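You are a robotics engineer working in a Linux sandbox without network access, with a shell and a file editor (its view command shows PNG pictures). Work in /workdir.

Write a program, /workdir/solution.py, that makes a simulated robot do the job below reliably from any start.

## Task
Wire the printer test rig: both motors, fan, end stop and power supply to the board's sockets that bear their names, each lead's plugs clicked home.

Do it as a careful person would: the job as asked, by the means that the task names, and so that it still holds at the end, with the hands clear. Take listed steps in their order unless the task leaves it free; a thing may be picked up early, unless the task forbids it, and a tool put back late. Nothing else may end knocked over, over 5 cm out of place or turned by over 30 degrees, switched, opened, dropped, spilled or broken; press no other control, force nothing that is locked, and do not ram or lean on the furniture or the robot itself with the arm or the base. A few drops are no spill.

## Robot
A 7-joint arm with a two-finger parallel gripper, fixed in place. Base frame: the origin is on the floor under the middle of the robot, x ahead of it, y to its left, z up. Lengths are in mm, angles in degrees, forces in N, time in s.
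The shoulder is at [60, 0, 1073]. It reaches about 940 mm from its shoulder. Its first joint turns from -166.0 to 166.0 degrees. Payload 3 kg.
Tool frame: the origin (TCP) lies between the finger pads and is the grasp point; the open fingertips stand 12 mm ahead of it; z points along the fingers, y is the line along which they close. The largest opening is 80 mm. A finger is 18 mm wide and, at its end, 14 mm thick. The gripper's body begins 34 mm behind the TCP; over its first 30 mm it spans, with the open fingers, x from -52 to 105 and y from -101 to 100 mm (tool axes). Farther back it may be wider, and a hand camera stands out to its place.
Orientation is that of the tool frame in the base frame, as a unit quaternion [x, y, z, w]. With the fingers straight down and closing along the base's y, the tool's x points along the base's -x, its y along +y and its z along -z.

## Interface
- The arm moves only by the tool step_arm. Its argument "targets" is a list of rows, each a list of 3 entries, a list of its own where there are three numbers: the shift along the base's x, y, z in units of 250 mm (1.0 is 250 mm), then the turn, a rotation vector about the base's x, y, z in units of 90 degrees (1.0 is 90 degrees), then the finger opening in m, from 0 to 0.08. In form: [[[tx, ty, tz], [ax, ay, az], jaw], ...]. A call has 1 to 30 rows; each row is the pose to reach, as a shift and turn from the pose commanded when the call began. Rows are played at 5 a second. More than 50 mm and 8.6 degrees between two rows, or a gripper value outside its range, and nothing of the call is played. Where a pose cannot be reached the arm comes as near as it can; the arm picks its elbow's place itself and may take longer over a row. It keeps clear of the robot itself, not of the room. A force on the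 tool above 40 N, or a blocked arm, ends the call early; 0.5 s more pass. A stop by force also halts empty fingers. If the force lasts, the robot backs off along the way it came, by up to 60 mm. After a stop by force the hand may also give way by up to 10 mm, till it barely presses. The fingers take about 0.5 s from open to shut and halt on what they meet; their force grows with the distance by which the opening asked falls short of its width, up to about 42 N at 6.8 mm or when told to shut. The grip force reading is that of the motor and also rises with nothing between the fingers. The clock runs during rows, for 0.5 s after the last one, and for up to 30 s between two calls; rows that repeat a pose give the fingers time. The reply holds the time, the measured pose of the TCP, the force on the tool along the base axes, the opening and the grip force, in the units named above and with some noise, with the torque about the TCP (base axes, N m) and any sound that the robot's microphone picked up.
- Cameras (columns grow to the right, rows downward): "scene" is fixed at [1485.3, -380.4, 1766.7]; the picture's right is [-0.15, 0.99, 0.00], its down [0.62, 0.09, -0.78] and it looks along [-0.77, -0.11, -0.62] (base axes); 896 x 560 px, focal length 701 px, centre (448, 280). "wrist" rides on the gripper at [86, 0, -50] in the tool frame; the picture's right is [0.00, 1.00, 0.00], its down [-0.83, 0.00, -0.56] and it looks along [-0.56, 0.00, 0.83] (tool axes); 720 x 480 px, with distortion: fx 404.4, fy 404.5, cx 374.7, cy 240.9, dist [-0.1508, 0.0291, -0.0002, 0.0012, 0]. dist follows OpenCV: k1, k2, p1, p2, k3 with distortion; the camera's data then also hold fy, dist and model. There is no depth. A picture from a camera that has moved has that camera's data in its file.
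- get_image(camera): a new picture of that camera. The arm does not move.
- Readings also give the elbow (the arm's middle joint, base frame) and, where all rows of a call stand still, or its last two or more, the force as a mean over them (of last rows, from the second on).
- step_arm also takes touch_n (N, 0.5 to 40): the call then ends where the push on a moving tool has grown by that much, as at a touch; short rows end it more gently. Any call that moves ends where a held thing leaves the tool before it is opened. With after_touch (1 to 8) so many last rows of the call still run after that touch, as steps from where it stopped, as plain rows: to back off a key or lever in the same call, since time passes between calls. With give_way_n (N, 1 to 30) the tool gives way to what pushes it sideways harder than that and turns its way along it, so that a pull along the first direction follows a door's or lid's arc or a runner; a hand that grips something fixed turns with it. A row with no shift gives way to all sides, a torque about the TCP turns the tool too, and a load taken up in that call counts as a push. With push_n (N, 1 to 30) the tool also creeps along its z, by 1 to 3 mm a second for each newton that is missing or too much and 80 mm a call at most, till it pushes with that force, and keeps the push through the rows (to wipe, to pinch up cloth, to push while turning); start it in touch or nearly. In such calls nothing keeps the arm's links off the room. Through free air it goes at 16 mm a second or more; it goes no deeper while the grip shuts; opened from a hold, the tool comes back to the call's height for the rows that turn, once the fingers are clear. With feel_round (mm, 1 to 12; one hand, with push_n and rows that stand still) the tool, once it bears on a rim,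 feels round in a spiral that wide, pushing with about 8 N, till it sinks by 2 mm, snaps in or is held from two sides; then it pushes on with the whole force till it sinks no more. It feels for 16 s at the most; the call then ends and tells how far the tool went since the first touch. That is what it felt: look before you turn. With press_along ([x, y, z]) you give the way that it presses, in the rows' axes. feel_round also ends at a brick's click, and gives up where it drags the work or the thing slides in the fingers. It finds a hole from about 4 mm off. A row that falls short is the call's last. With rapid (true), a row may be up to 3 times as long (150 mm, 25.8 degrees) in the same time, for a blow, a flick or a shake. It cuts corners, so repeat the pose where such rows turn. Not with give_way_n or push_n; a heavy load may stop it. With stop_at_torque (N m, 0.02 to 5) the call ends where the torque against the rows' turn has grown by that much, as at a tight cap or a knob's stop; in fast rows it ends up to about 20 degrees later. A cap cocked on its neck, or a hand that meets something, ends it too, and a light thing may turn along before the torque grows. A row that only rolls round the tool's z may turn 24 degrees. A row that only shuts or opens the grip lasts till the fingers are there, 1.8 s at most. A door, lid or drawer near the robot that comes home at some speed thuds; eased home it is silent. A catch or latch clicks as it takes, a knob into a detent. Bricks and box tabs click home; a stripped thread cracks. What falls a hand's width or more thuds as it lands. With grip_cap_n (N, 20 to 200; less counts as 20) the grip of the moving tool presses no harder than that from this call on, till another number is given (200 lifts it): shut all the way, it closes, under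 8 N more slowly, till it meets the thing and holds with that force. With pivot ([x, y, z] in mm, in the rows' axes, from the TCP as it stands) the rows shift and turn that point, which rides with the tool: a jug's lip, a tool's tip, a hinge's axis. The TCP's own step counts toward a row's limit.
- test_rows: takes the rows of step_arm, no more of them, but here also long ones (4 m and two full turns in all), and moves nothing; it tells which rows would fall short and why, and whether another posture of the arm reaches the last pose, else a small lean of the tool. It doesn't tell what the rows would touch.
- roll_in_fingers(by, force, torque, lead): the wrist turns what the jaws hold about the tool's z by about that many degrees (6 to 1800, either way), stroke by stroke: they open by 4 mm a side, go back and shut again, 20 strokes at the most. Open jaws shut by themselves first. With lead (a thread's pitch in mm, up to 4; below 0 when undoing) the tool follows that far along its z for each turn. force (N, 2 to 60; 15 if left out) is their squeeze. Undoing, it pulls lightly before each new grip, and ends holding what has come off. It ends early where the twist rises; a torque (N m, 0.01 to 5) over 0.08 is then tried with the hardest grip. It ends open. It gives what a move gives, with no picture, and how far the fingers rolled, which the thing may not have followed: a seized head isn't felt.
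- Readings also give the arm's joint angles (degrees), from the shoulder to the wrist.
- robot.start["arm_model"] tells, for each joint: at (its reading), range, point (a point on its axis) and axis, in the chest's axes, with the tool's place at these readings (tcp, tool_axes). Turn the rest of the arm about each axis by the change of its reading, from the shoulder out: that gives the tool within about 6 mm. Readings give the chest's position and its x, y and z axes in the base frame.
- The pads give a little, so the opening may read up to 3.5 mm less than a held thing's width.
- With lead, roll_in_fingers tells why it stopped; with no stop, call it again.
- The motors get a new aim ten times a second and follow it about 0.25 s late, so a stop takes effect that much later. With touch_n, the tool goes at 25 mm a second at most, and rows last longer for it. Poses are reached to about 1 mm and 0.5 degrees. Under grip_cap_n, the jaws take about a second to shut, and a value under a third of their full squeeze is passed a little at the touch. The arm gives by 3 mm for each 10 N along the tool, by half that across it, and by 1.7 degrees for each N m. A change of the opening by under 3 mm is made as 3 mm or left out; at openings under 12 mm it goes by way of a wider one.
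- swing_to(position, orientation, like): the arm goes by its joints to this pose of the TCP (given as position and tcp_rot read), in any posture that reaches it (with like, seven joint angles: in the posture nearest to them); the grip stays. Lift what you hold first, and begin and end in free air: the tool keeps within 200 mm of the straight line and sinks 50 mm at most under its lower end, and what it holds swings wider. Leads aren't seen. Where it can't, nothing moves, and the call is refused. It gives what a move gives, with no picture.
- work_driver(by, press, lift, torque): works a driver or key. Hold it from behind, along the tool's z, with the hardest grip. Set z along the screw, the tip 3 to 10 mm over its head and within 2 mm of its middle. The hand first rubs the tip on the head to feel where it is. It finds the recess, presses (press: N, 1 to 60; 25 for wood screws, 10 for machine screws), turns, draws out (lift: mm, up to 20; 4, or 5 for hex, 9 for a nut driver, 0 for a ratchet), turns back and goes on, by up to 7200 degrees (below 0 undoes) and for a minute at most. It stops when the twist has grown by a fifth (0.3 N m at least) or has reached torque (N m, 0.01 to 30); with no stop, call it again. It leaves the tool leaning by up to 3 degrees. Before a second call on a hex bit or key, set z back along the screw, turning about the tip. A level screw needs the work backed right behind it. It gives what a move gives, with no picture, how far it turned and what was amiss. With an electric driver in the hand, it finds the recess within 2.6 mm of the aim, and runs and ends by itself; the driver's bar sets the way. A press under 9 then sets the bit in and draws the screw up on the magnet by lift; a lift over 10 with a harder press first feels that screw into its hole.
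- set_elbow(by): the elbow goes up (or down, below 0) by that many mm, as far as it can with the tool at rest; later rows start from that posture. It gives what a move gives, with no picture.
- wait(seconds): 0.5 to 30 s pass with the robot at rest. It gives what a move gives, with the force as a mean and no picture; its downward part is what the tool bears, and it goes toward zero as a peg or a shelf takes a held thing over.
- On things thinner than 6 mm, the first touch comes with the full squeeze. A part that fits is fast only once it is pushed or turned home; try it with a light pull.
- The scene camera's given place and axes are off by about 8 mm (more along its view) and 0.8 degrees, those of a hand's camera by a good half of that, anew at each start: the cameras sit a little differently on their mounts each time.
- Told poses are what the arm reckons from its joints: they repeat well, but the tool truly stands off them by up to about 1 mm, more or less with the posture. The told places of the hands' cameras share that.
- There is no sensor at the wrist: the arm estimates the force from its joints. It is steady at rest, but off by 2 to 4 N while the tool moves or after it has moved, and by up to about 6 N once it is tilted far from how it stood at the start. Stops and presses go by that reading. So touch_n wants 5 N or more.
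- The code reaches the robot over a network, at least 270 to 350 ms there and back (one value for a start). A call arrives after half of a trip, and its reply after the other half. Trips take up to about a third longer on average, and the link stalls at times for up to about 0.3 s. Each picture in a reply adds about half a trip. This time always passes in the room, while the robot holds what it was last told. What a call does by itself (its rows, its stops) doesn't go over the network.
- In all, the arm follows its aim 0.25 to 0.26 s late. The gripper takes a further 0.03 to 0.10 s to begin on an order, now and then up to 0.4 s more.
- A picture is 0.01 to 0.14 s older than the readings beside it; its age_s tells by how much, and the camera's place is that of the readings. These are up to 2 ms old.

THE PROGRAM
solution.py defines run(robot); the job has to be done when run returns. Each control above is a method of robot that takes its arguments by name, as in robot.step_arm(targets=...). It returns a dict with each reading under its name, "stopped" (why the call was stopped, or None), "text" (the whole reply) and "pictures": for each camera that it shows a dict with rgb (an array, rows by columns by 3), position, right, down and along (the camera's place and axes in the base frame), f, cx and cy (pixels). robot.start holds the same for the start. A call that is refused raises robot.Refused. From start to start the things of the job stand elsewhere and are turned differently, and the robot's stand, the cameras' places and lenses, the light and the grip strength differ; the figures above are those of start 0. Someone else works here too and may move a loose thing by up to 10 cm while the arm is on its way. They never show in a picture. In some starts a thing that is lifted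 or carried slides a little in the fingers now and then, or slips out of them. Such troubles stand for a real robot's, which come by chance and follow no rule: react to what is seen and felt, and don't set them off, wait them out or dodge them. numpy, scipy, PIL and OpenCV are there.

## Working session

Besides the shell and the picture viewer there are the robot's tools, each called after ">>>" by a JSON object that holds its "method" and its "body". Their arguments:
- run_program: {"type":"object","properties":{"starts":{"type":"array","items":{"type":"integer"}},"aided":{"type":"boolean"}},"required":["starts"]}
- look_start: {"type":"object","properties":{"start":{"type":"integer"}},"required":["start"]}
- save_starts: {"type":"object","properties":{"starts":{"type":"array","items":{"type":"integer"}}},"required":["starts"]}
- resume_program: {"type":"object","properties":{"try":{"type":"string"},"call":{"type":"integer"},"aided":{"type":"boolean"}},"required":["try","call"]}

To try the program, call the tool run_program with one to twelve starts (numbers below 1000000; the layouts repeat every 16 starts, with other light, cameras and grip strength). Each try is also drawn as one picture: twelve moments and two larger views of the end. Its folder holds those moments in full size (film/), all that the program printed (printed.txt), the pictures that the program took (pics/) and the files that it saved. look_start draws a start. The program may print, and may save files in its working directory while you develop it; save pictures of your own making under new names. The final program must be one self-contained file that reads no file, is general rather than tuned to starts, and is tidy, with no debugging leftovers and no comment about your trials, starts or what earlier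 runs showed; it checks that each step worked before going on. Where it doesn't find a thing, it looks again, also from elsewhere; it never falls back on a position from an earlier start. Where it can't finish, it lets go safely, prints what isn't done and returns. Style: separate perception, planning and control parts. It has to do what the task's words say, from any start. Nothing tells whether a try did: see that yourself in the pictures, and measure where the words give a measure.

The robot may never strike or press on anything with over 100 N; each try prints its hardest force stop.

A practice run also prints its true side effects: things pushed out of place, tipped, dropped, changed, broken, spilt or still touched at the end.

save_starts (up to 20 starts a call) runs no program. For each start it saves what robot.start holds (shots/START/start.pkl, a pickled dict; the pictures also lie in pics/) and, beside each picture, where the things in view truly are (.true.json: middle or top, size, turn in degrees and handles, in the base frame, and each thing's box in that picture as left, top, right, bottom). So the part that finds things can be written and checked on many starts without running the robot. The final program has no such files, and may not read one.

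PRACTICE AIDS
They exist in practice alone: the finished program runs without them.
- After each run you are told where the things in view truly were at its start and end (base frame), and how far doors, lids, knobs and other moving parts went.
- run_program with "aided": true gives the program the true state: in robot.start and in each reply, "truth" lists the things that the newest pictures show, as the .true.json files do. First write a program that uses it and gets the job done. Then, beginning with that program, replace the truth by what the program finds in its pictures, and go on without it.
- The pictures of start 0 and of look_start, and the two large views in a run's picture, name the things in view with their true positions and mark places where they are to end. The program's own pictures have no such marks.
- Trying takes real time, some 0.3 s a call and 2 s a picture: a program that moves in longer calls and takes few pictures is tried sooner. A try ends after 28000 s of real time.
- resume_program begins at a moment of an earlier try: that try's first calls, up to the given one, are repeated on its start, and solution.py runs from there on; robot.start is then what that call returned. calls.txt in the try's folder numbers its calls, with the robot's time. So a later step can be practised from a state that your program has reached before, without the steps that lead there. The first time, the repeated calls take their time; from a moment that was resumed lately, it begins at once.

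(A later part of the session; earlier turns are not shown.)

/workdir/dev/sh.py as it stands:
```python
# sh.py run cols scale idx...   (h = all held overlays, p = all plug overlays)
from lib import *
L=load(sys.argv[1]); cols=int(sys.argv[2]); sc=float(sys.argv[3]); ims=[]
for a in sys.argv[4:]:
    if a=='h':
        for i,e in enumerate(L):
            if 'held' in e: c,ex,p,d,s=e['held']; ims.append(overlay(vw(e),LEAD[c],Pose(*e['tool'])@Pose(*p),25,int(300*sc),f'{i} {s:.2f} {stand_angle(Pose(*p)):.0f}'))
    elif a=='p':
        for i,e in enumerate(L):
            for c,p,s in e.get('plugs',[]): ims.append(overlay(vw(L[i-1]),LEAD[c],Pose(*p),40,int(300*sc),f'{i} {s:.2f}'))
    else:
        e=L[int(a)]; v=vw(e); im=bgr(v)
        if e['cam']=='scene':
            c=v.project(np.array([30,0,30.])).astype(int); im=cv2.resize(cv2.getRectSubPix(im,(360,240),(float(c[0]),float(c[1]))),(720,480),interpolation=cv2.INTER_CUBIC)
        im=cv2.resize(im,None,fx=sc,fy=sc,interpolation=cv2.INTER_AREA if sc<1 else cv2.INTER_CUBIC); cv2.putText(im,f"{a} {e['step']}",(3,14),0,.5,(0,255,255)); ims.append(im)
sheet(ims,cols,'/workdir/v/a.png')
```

>>> {"method": "run_program", "body": {"starts": [4], "aided": true}}

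```text
start 4: the program ran to its end; ended at 149 s after 88 calls; force stops 0; side effects: rig green lead b is still touched; picture: runs/012_start4/film.png
truly, at the start (base frame, mm): green motor lead middle [614.0, 295.0, 883.0]; green plug middle [559.0, 349.0, 885.0], turned -117.0 degrees; green plug middle [538.0, 307.0, 885.0], turned -117.0 degrees; red fan lead middle [613.0, 216.0, 883.0]; red plug middle [547.0, 255.0, 885.0], turned -103.0 degrees; red plug middle [536.0, 208.0, 885.0], turned -103.0 degrees; yellow power lead middle [556.0, -276.0, 883.0]; yellow plug middle [481.0, -259.0, 885.0], turned -85.0 degrees; yellow plug middle [485.0, -306.0, 885.0], turned -85.0 degrees; white switch lead middle [629.0, -308.0, 883.0]; white plug middle [553.0, -319.0, 885.0], turned -64.0 degrees; white plug middle [573.0, -362.0, 885.0], turned -64.0 degrees; blue motor lead middle [630.0, -462.0, 883.0]; blue plug middle [570.0, -415.0, 885.0], turned -110.0 degrees; blue plug middle [553.0, -460.0, 885.0], turned -110.0 degrees; glass wash jar middle [740.0, 20.0, 925.0], turned -90.0 degrees
truly, at the end (base frame, mm): green motor lead middle [581.0, 180.0, 996.0]; green plug middle [591.0, 205.0, 897.0], turned -126.0 degrees; green plug middle [546.0, 128.0, 964.0], turned -90.0 degrees; red fan lead middle [515.0, -91.0, 936.0]; red plug middle [513.0, -5.0, 915.0], turned -91.0 degrees; red plug middle [561.0, -148.0, 895.0], turned -77.0 degrees; yellow power lead middle [556.0, -276.0, 883.0]; yellow plug middle [481.0, -259.0, 885.0], turned -85.0 degrees; yellow plug middle [485.0, -306.0, 885.0], turned -85.0 degrees; white switch lead middle [629.0, -308.0, 883.0]; white plug middle [553.0, -319.0, 885.0], turned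 -64.0 degrees; white plug middle [573.0, -362.0, 885.0], turned -64.0 degrees; blue motor lead middle [630.0, -462.0, 883.0]; blue plug middle [570.0, -415.0, 885.0], turned -110.0 degrees; blue plug middle [553.0, -460.0, 885.0], turned -110.0 degrees; wire brush middle [740.0, 240.0, 900.0], turned -87.0 degrees
truly, parts that move: frame corner screw turns from 0 (shut) to 1440 (open) degrees: 0 at the start, 0 to 0 on the way, 0 at the end
. ] open 33 w 16.0 cost 4.4 others 35
   grasp [-12.3  -0.    0. ] [ 37.2 259.6  13. ] open 27 w 16.0 cost 1.6 others 150
   #9 held [2.9 1.3 7.3] 92 sc 0.84 w 15.4 exp [3.  7.1] 90 true [ 3.4 -0.6  7.1] tilt 90 vs 92
[23|34] stand_up red
   walls [(0.6, [27.0, 133.0, 50.0], 0), (2.3, [7.0, 164.0, 41.0], 90)]
   #10 held [-2.7  1.4 10.2] 31 sc 0.65 w 15.4 exp [-0.7 11.4] 26 true [-2.7 -0.2  9.7] tilt 0 vs 1
[28|45] insert red board FAN
   #11 held [-3.8  1.3 11.5] 31 sc 0.80 w 15.4 exp [-2.7 10.2] 31 true [-2.9 -0.8  9.4] tilt 1 vs 0
     [36] [-8.6 -0.7 48. ] F [0.8 3.6 5.2] w 15.4 30.7  
     [37] [-8.2 -0.7 42.3] F [-0.7  1.3 10.3] w 15.4 31.0  snap
[41|70] pick red
   #14 plug [113.   94.9  47.6] dir 81 dip 1 roll 3 sc 0.93 err [ 0.8 -0.3  0.1] 173
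   grasp [-89.   8.  -0.] [112.6  92.6  52.6] open 29 w 16.0 cost 4.1 others 1199
   #16 held [5.2 1.2 3.6] 95 sc 0.88 w 15.4 exp [2.9 4.9] 93 true [4.5 0.2 2.9] tilt 85 vs 87
[54|88] stand_up red
   walls [(0.6, [91.0, -38.0, 60.0], 0), (1.0, [91.0, 42.0, 60.0], 0)]
   #17 held [ 0.2  1.5 10.8] 25 sc 0.68 w 15.4 exp [2.5 8.5] 26 true [ 1.5 -0.3  9. ] tilt 1 vs 5
[59|101] insert red FAN
   #18 held [ 0.2  0.8 10. ] 31 sc 0.82 w 15.4 exp [ 0.2 10.8] 25 true [ 1.1 -0.8  9.2] tilt 5 vs 6
     [64] [  58.4 -104.6   48.1] F [-1.2  2.8  8.1] w 15.4 18.6  
     [65] [  58.9 -104.7   42.6] F [-3.3  3.7 13.6] w 15.4 18.4  snap
     [69] [  46.  -105.   154.1] F [ 0.4  1.2 -0.6] w 19.3 0.0  pop
[69|118] pick green
   #21 plug [ 25.6 311.5   4.9] dir 153 dip 0 roll 1 sc 0.94 err [ 0.9  0.9 -0.6] 0
   #21 plug [ 47.4 354.4   4.6] dir 153 dip -1 roll 1 sc 0.93 err [ 1.7  1.9 -0.9] 1
   grasp [-27.  -0.   0.] [ 28.3 310.1  13. ] open 26 w 16.0 cost 1.6 others 141
   grasp [-26.8  -0.    0. ] [ 50.1 353.1  13. ] open 26 w 16.0 cost 1.7 others 246
   #23 held [3.6 1.4 6.8] 92 sc 0.81 w 15.4 exp [3. 8.] 90 true [ 3.9 -0.8  5.8] tilt 90 vs 91
[82|135] stand_up green
   walls [(0.6, [27.0, 133.0, 50.0], 0), (2.3, [7.0, 164.0, 41.0], 90)]
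   #24 held [-1.7  1.3  9.7] 31 sc 0.59 w 15.4 exp [ 0.2 11. ] 26 true [-1.9 -0.4  9.5] tilt 2 vs 1
[87|146] insert green board Y MOTOR
[87|146]   SETBACK the socket can not be reached with that grip
Traceback (most recent call last):
  File "solution.py", line 1187, in g
    try: r=f(*a,**k)
           ~^^^^^^^^
  File "solution.py", line 1108, in insert
    raise Setback('the socket can not be reached with that grip')
<run_path>.Setback: the socket can not be reached with that grip
cpu 18
```

```bash
cd /workdir && python3 dev/sh.py 12 3 0.75 13 15 16 17 18 25; ls runs/012_start4/film
```

```text
00_0s.png
01_12s.png
02_27s.png
03_44s.png
04_57s.png
05_69s.png
06_82s.png
07_94s.png
08_105s.png
09_128s.png
10_145s.png
11_149s.png
```

View /workdir/v/a.png

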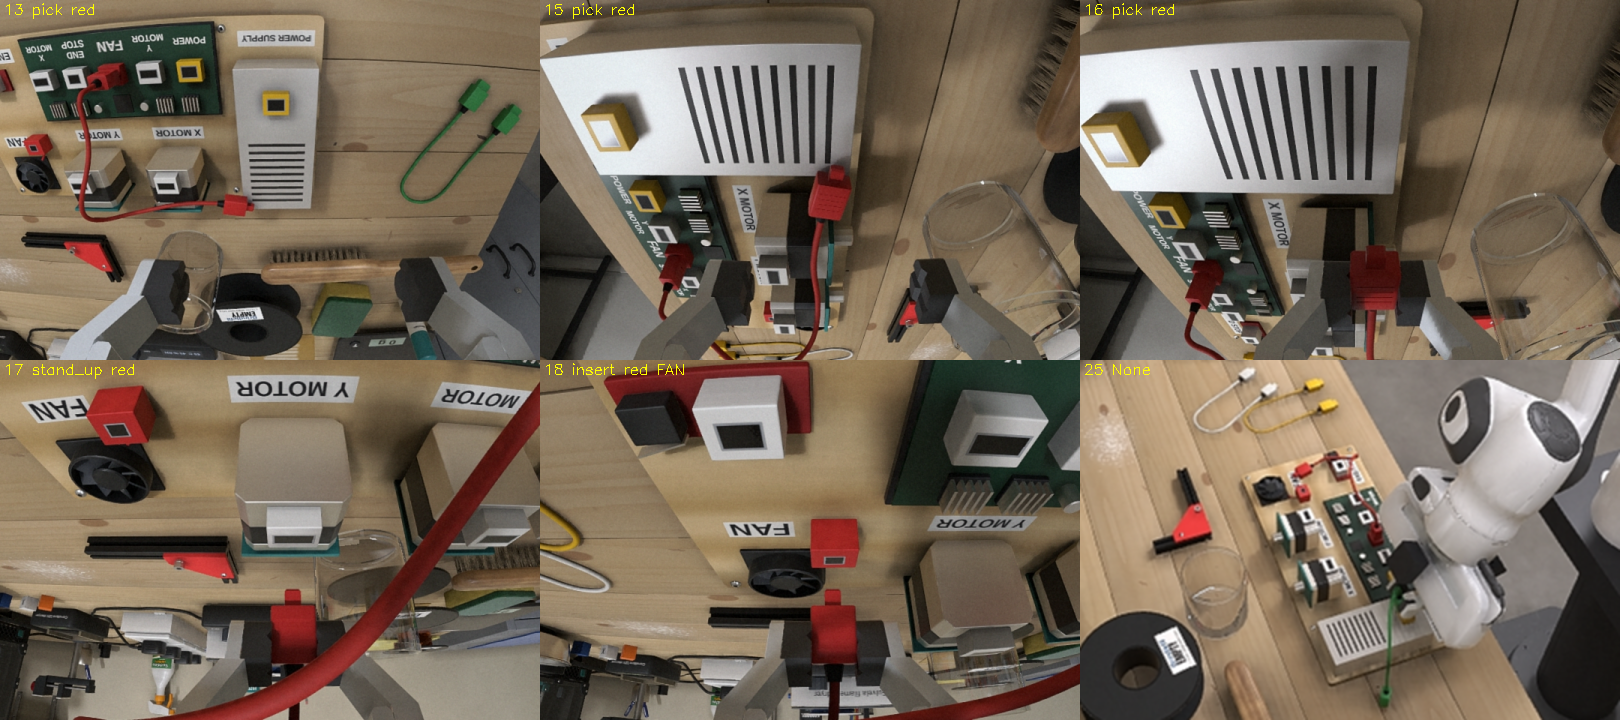

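```bash
cd /workdir && wc -l src/*.py dev/*.py dev/*.sh && cat src/a_model.py
```

```text
  175 src/a_model.py
  204 src/b1_percept.py
  205 src/b2_plugs.py
   88 src/b3_held.py
  229 src/c_plan.py
   62 src/d_ctrl.py
  187 src/e_job.py
   31 dev/ba.py
   63 dev/base.py
   25 dev/e1.py
   39 dev/geo.py
   75 dev/hook.py
   24 dev/lib.py
   20 dev/m1.py
   18 dev/m2.py
   24 dev/m3.py
   21 dev/m4.py
   16 dev/m5.py
   24 dev/m6.py
   16 dev/sh.py
   21 dev/sheet.py
   12 dev/t1.py
    7 dev/t2.py
   14 dev/t3.py
   18 dev/t4.py
   69 dev/x1.py
   25 dev/x2.py
    2 dev/mk.sh
 1714 total
"""Wire the printer test rig: five leads, each from a socket of the board to the part of that name.

The plugs lie flat and the sockets face up.  So each plug is picked from above, stood up between the
finger pads by drawing its nose along an upright face of the rig, measured in the hand and pushed home.

Lengths are in mm and angles in degrees.  Once the rig is found, everything is in the rig's frame: the
origin on the bench under the board's middle socket, x towards the motors, y along the row, z up.
"""
import itertools
from collections import namedtuple

import cv2
import numpy as np
from scipy.optimize import least_squares
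from scipy.spatial.transform import Rotation

# ======================================================================================================
# Geometry
# ======================================================================================================

X, Y, Z = np.eye(3)
norm = np.linalg.norm


def turn(axis, degrees):
    return Rotation.from_rotvec(np.asarray(axis, float) * degrees, degrees=True).as_matrix()


def turn_vector(matrix):
    return Rotation.from_matrix(matrix).as_rotvec(degrees=True)


def heading(v):
    return np.degrees(np.arctan2(v[1], v[0]))


def wrap(angle, middle=0.0):
    return (angle - middle + 180) % 360 - 180 + middle


class Pose:
    """A rigid placement: turn R, then shift p."""

    def __init__(self, R=np.eye(3), p=(0, 0, 0)):
        self.R, self.p = np.asarray(R, float), np.asarray(p, float)

    @staticmethod
    def of(six):
        return Pose(turn(six[3:6], 1), six[:3])

    def __call__(self, points):
        return np.asarray(points, float) @ self.R.T + self.p

    def __matmul__(self, other):
        return Pose(self.R @ other.R, self(other.p))

    def __add__(self, shift):
        return Pose(self.R, self.p + shift)

    @property
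    def inv(self):
        return Pose(self.R.T, -self.R.T @ self.p)


DOWN = np.diag([-1.0, 1.0, -1.0])


def hand_turn(yaw, lean=0.0, roll=0.0):
    """Fingers down; a positive lean tips the hand over to its camera's side."""
    return turn(Z, yaw) @ turn(Y, -lean) @ turn(X, roll) @ DOWN


def hand_angles(R):
    yaw, pitch, roll = Rotation.from_matrix(R @ DOWN).as_euler('ZYX', degrees=True)
    return np.array([yaw, -pitch, roll])


def box(x0, x1, y0, y1, z0, z1):
    return np.array([[x0, y0, z0], [x1, y1, z1]], float)


def corners(block):
    return np.array(list(itertools.product(*block.T)))


def skin(block, step):
    """Points all over the surface of a box."""
    axes = [np.linspace(lo, hi, int(np.ceil((hi - lo) / step)) + 1) for lo, hi in block.T]
    grid = np.stack(np.meshgrid(*axes), -1).reshape(-1, 3)
    return grid[((grid == block[0]) | (grid == block[1])).any(1)]


def box_distance(points, block):
    """Signed distance of points from a box."""
    d = np.maximum(block[0] - points, points - block[1])
    return norm(np.maximum(d, 0), axis=-1) + np.minimum(d.max(-1), 0)


# ======================================================================================================
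# What the things are like
# ======================================================================================================

Socket = namedtuple('Socket', 'top mouth colour')
Lead = namedtuple('Lead', 'name colour nose board device')

SOCKETS = {
    'board X MOTOR': Socket((0, -66, 25.2), (6, 14), 'white'),
    'board END STOP': Socket((0, -33, 25.2), (7, 10), 'white'),
    'board FAN': Socket((0, 0, 25.2), (6, 7), 'red'),
    'board Y MOTOR': Socket((0, 33, 25.2), (6, 14), 'white'),
    'board POWER': Socket((0, 66, 25.2), (8, 12), 'yellow'),
    'END STOP': Socket((-0.8, -128, 24), (7, 10), 'white'),
    'FAN': Socket((63.2, -104, 24), (6, 7), 'red'),
    'Y MOTOR': Socket((83, -38, 60), (6, 14), 'white'),
    'X MOTOR': Socket((83, 42, 60), (6, 14), 'white'),
    'POWER SUPPLY': Socket((19.2, 133, 50), (8, 12), 'yellow'),
}
LEADS = [
    Lead('fan lead', 'red', (6, 5), 'board FAN', 'FAN'),
    Lead('Y motor lead', 'green', (13, 5), 'board Y MOTOR', 'Y MOTOR'),
    Lead('power lead', 'yellow', (11, 7), 'board POWER', 'POWER SUPPLY'),
    Lead('end stop lead', 'white', (9, 6), 'board END STOP', 'END STOP'),
    Lead('X motor lead', 'blue', (13, 5), 'board X MOTOR', 'X MOTOR'),
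]
CORD_LENGTH = 240

PARTS = {
    'plate': box(-37.5, 132.5, -170, 170, 0, 9),
    'board': box(-35, 40, -85, 85, 0, 14.6),
    'heat sinks': box(22, 36, -76, 76, 0, 22),
    'switch board': box(-10, 10, -161, -110, 0, 11),
    'switch': box(-7, 12, -161, -146, 0, 19),
    'fan': box(79, 120, -146, -105, 0, 19),
    'right motor': box(72, 117, -59, -17, 0, 51),
    'left motor': box(72, 117, 21, 63, 0, 51),
    'supply': box(-5, 123, 102, 164, 0, 41),
}
PARTS.update({name: box(s.top[0] - 8, s.top[0] + 8, s.top[1] - 9.5, s.top[1] + 9.5, 0, s.top[2])
              for name, s in SOCKETS.items()})
LABELS = [box(-27, -14, -157, -101, 0, 9.2), box(-27, -14, 102, 164, 0, 9.2), box(55, 69, -150, -117, 0, 9.2),
          box(54, 68, -67, -9, 0, 9.2), box(54, 68, 13, 71, 0, 9.2), box(-32, -10, -80, 82, 0, 14.8)]
BENCH = box(-2000, 2000, -2000, 2000, -100, 0)
BEHIND_RIG = [box(175, 500, -200, 420, 0, 40), box(175, 500, -25, 75, 0, 100)]

# A plug's frame: the origin in the body's front face, x across its width, z along the nose.
PLUG_BODY = box(-8, 8, -5.5, 5.5, -20, 0)
PLUG_RELIEF = box(-3, 3, -3, 3, -26, -20)
PLUG_MIDDLE = np.array([0, 0, -10.0])
NOSE_LENGTH = 7


def nose_box(lead):
    w, t = lead.nose
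    return box(-w / 2, w / 2, -t / 2, t / 2, 0, NOSE_LENGTH)


def seated(socket, flip=1):
    """The pose of a plug that is home in that socket."""
    return Pose(np.array([[0, flip, 0], [flip, 0, 0], [0, 0, -1]]), SOCKETS[socket].top)


# The hand, in the tool frame.
PAD = box(-9, 9, 0, 14, -11, 12)
HAND_BLOCKS = [box(-19, 19, -101, 101, -100, -35), box(-52, -19, -18, 18, -88, -50),
               box(-45, 48, -45, 45, -200, -110)]
CAMERA_OUTLINE = np.array([[103, -56], [115, -76], [94, -90], [30, -103], [77, -71], [103, -56]], float)
CAMERA_AT, CAMERA_ALONG = np.array([86, 0, -50.0]), np.array([-0.56, 0, 0.83])


def finger_blocks(opening):
    blocks = []
    for block in (PAD, box(-9, 9, 0, 20, -18, -11), box(-10, 10, 0, 26, -35, -18)):
        near = block + [0, opening / 2, 0]
        blocks += [near, np.sort(near * [1, -1, 1], axis=0)]
    return blocks
```

```bash
cd /workdir && cat src/c_plan.py src/d_ctrl.py
```

```text
# ======================================================================================================
# Planning
# ======================================================================================================

Grasp = namedtuple('Grasp', 'pose opening width held cost')
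Wall = namedtuple('Wall', 'point facing')

STAND_ANGLE = 26                                # between the fingers and a plug that has been stood up
READY = (14, 36)                                # the range of that angle in which a plug can go in
BODY_MARGIN = 3
GRASP_ANGLES = np.array(list(itertools.product(range(0, 360, 10), (-30, -20, -10, 0, 8, 16, 24, 32), (-16, -8, 0, 8, 16))))
GRASP_TURNS = np.array([hand_turn(*angles) for angles in GRASP_ANGLES])


def hand_body_points():
    grow = np.array([[-BODY_MARGIN], [BODY_MARGIN]])
    rim = np.concatenate([np.linspace(a, b, 8) for a, b in zip(CAMERA_OUTLINE, CAMERA_OUTLINE[1:])])
    camera = [np.c_[rim[:, 0] + 1, np.full(len(rim), y), rim[:, 1] + BODY_MARGIN] for y in (-15, -5, 5, 15)]
    return np.concatenate([skin(b + grow, step) for b, step in zip(HAND_BLOCKS, (9, 10, 25))] + camera)


HAND_BODY = hand_body_points()


def hand_points(opening):
    return np.concatenate([skin(b, 4.6) for b in finger_blocks(opening)] + [HAND_BODY])


def plug_points(lead):
    return np.concatenate([skin(PLUG_BODY, 5), skin(nose_box(lead), 4)])


def stand_angle(held):
    """By how much the nose of a plug with that pose in the tool frame points off the fingers, camera-wards."""
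    return np.degrees(np.arctan2(held.R[0, 2], held.R[2, 2]))


def pad_patch(plug):
    """Middle and area of the patch where the pads cover a plug with that pose in the tool frame."""
    x, z = np.meshgrid(np.arange(-8.5, 9), np.arange(-10.5, 12))
    patch = np.c_[x.ravel(), np.zeros(x.size), z.ravel()]
    patch = patch[box_distance(plug.inv(patch + [0, plug(PLUG_MIDDLE)[1], 0]), PLUG_BODY) <= 0]
    return (patch.mean(0) if len(patch) else np.zeros(3)), len(patch)


def swivel(held, degrees):
    """A held plug after a small turn by a push on its nose: it turns about a point behind the pads' patch."""
    R = turn(Y, degrees)
    centre = pad_patch(held)[0] - held.R[:, 2] * 2
    return Pose(R, centre - R @ centre) @ held


class Planner:
    """Knows what stands where and what the arm reaches; works out poses and ways for the hand."""

    def __init__(self, shoulder):
        self.shoulder = shoulder
        self.plugged = set()

    # ---- room and reach

    def clearance(self, points):
        """The least distance from the points to the bench, the rig and the plugs that are in."""
        blocks = [BENCH, *PARTS.values(), *BEHIND_RIG]
        for name in self.plugged:
            blocks += [box(-5.5, 5.5, -8, 8, 0, 20) + SOCKETS[name].top, box(-3, 3, -3, 3, 20, 29) + SOCKETS[name].top]
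        points = points[points[:, 2] < 130]
        if not len(points):
            return 30.0
        low, high = points.min(0) - 30, points.max(0) + 30
        near = [b for b in blocks if (b[0] < high).all() and (b[1] > low).all()]
        return min([30.0] + [box_distance(points[points[:, 2] < b[1, 2] + 30], b).min(initial=30) for b in near])

    def yaw_middle(self, p):
        """The hand's yaw at which its last joint is in the middle of its range."""
        return heading(p - self.shoulder) + 45

    def strain(self, pose):
        """Under 0 where the arm takes the pose with ease, over 1 where it can't."""
        wrist = pose.p - 207 * pose.R[:, 2] - self.shoulder
        inward = wrist - pose.R[:, 2] * (wrist @ pose.R[:, 2])
        stretch = norm(wrist - 88 * inward / norm(inward))
        twist = abs(wrap(hand_angles(pose.R)[0] - self.yaw_middle(pose.p - 207 * pose.R[:, 2])))
        return max((stretch - 695) / 20, (250 - stretch) / 25, (twist - 145) / 14)

    def between(self, a, b, mm=45.0, degrees=8.0):
        """Poses from a (not included) to b, which keep the last joint within its range."""
        ends = [hand_angles(pose.R) for pose in (a, b)]
        for angles, pose in zip(ends, (a, b)):
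            angles[0] = wrap(angles[0], self.yaw_middle(pose.p - 207 * pose.R[:, 2]))
        change = ends[1] - ends[0]
        swing = np.hypot(abs(change[0]) + abs(change[2]), change[1])
        n = max(1, int(np.ceil(max(norm(b.p - a.p) / mm, swing / degrees))))
        return [Pose(hand_turn(*(ends[0] + change * k / n)), a.p + (b.p - a.p) * k / n) for k in range(1, n + 1)]

    def way(self, start, goal, points, least=0.0, margin=8.0):
        """Waypoints up, across and down, no higher than it takes to keep the points clear."""
        for z in np.arange(max(least, min(start.p[2], goal.p[2])), 300, 10):
            a, b = (pose + Z * max(0, z - pose.p[2]) for pose in (start, goal))
            if all(self.clearance(pose(points)) >= margin for pose in self.between(a, b, 15, 10)):
                return [a, b, goal]
        return [start, goal]

    def view(self, target, distance, yaw=0.0, lean=0.0):
        """The hand's pose that has the target in the middle of its picture; it leans as its reach asks."""
        turns = [hand_turn(yaw, lean + more) for more in sorted(range(-30, 41, 5), key=abs)]
        poses = [Pose(R, np.asarray(target, float) - R @ (CAMERA_AT + distance * CAMERA_ALONG)) for R in turns]
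        return min(poses, key=lambda pose: max(0.0, self.strain(pose)))

    # ---- picking

    def grasp(self, plug, others):
        """The best way to pick that plug with the points of other leads about, or None."""
        choices = []
        for (_, lean, roll), R in zip(GRASP_ANGLES, turn(Z, heading(-plug.R[:, 2])) @ GRASP_TURNS):
            held = R.T @ plug.R
            across = int(np.argmax(abs(held[1, :2])))
            skew = np.degrees(np.arccos(min(1.0, abs(held[1, across]))))
            angle = stand_angle(Pose(held))
            if skew > 36 or abs(angle) > 125:
                continue
            work = 0.0 if READY[0] <= angle <= READY[1] else 1.5 + max(0, angle - 90) / 5 if 0 < angle < 106 else 10.0
            choices.append((work + (skew / 12) ** 2 + abs(lean) / 30 + abs(roll) / 10 + 2 * across, R, across, skew))
        best = None
        for cost, R, across, skew in sorted(choices, key=lambda choice: choice[0]):
            if best and cost >= best.cost:
                break
            width = 2 * PLUG_BODY[1, across]
            for spare, more in ((10, 0.0), (5.5, 1.0)):
                grasp = self.grasp_with(plug, R, width, width + spare + skew / 3, others)
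                if grasp and (not best or cost + more + grasp.cost < best.cost):
                    best = grasp._replace(cost=cost + more + grasp.cost)
        return best

    def grasp_with(self, plug, R, width, opening, others):
        """The deepest grasp with the hand so turned; its cost is that of its flaws."""
        pose = Pose(R, plug([0, 0, -13]) - R[:, 2] * 5)
        if self.strain(pose) > 1:
            return None
        hand = hand_points(opening)
        for _ in range(5):
            missing = 1.0 - self.clearance(pose(hand))
            if missing < 0.05:
                break
            pose = pose + R[:, 2] * -max(0.4, missing)
        held = self.squared(pose.inv @ plug)
        area = pad_patch(held)[1]
        if missing >= 0.05 or area < 80 or min(self.clearance((pose + R[:, 2] * -up)(hand)) for up in (8, 18, 35)) < 0.9:
            return None
        in_the_way = (box_distance(pose.inv(others), box(-10, 10, -opening / 2 - 15, opening / 2 + 15, -25, 16)) < 0).sum()
        cost = max(0, 140 - area) / 12 + 2 * max(0, self.strain(pose)) + min(12, np.sqrt(in_the_way))
        return Grasp(pose, opening, width, held, cost)

    @staticmethod
    def squared(held):
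        """A plug's pose in the tool frame once the pads have closed on it."""
        across = int(np.argmax(abs(held.R[1, :2])))
        axis = held.R[:, across] * np.sign(held.R[1, across])
        R = Rotation.align_vectors([Y], [axis])[0].as_matrix() @ held.R
        return Pose(R, held(PLUG_MIDDLE) * [1, 0, 1] - R @ PLUG_MIDDLE)

    # ---- standing a plug up between the pads

    def walls(self):
        """Upright faces of the rig, each by a point of its top edge and the heading that it faces."""
        for name, socket in SOCKETS.items():
            if name not in self.plugged and not name.startswith('board'):
                for facing, half in ((0, 8), (90, 9.5), (-90, 9.5)):
                    yield Wall(socket.top + turn(Z, facing) @ X * half, facing)
        (x0, y0, _), (x1, y1, z) = PARTS['supply']
        for x in (x0 + 12, x0 + 55, x1 - 12):
            yield Wall(np.array([x, y1, z]), 90)
        yield Wall(np.array([x0 + 55, y0, z]), -90)
        for y in (y0 + 10, y1 - 10):
            yield Wall(np.array([x1, y, z]), 0)
            yield Wall(np.array([x0, y, z]), 180)

    def stand_up(self, lead, held, wall, lean, depth):
        """Poses that hook the nose behind the wall and turn the plug about it; the first is clear of it."""
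        out = turn(Z, wall.facing) @ X
        tip = corners(nose_box(lead))[1::2]
        start, end = stand_angle(held), STAND_ANGLE
        poses = []
        for angle in np.linspace(start, end, int(np.ceil((start - end) / 6)) + 1):
            R = hand_turn(wall.facing, min(lean, angle + 4))
            held = swivel(held, angle - stand_angle(held))
            ends = held(tip)
            corner = ends[np.argmax(ends[:, 0])] * [1, 0, 1]
            pose = Pose(R, wall.point - Z * depth - R @ corner)
            if not poses:
                poses += [pose + out * 3, pose]
            poses.append(pose + out * -2.5)
        return poses + [poses[-1] + out * 5], held

    def stand_up_plans(self, lead, held, near, tether=None):
        """Ways to stand the plug up, the best first."""
        hand, nose = hand_points(16), held(plug_points(lead))
        plans = []
        for wall in self.walls():
            if tether is not None and norm(wall.point - tether) > CORD_LENGTH - 55:
                continue
            for lean, depth in itertools.product((36, 31, 46), (4.5, 3.2)):
                if stand_angle(held) - lean > 62:
                    continue
                poses, stood = self.stand_up(lead, held, wall, lean, depth)
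                strain = max(self.strain(p) for p in poses[::3])
                if strain > 1 or self.clearance(poses[0](nose)) < 0:
                    continue
                if min(self.clearance(p(hand)) for p in poses[::2] + [poses[0] + Z * 15]) < 1.5:
                    continue
                cost = norm((wall.point - near)[:2]) / 50 + abs(wall.facing) / 45 + abs(36 - lean) / 3 + 4.5 - depth
                plans.append((cost + 3 * max(0, strain), wall, poses, stood))
                break
        return sorted(plans, key=lambda plan: plan[0])

    # ---- plugging in

    def insertions(self, held, socket):
        """The hand's poses with the plug home, the best first."""
        hand = hand_points(20)
        found = []
        for flip in (1, -1):
            pose = seated(socket, flip) @ held.inv
            room = min(self.clearance((pose + Z * up)(hand)) for up in (0, 15))
            if room > 0 and self.strain(pose) <= 1:
                found.append((self.strain(pose) + abs(wrap(hand_angles(pose.R)[0])) / 30, pose))
        return [pose for _, pose in sorted(found, key=lambda f: f[0])]


# ======================================================================================================
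# Control
# ======================================================================================================

class Arm:
    """Moves the hand through poses that are given in the working frame."""

    def __init__(self, robot):
        self.robot = robot
        self.reply = robot.start
        self.frame = Pose()
        self.jaw = min(80.0, self.reply['width'])
        self.aim = self.pose
        self.heard = []

    @property
    def pose(self):
        told = Pose(Rotation.from_quat(self.reply['tcp_rot']).as_matrix(), self.reply['position'])
        return self.frame.inv @ told

    @property
    def width(self):
        return self.reply['width']

    @property
    def force(self):
        return self.frame.R.T @ np.asarray(self.reply.get('mean force', self.reply['ft_force']), float)

    def work_in(self, frame):
        self.aim = frame.inv @ self.frame @ self.aim
        self.frame = frame

    def row(self, pose):
        shift = self.frame.R @ (pose.p - self.aim.p) / 250
        swing = self.frame.R @ turn_vector(pose.R @ self.aim.R.T) / 90
        return [shift.tolist(), swing.tolist(), self.jaw / 1000]

    def follow(self, poses, jaw=None, rest=0, **options):
        """Plays the poses as rows; tells whether they were all reached without a stop."""
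        if jaw is not None:
            self.jaw = float(jaw)
        poses = list(poses) or [self.aim]
        poses += poses[-1:] * rest
        while poses:
            n = 1
            while n < min(30, len(poses)) and norm(turn_vector(poses[n].R @ self.aim.R.T)) < 165:
                n += 1
            self.reply = self.robot.step_arm(targets=[self.row(pose) for pose in poses[:n]], **options)
            self.heard.append(str(self.reply.get('heard', '')))
            if self.reply['stopped'] or 'push_n' in options:
                self.aim = self.pose
                return not self.reply['stopped']
            self.aim, poses = poses[n - 1], poses[n:]
        return True

    def has_heard(self, sound, since):
        return any(sound in text for text in self.heard[since:])

    def picture(self, camera='wrist'):
        return self.robot.get_image(camera=camera)['pictures'][camera]
```

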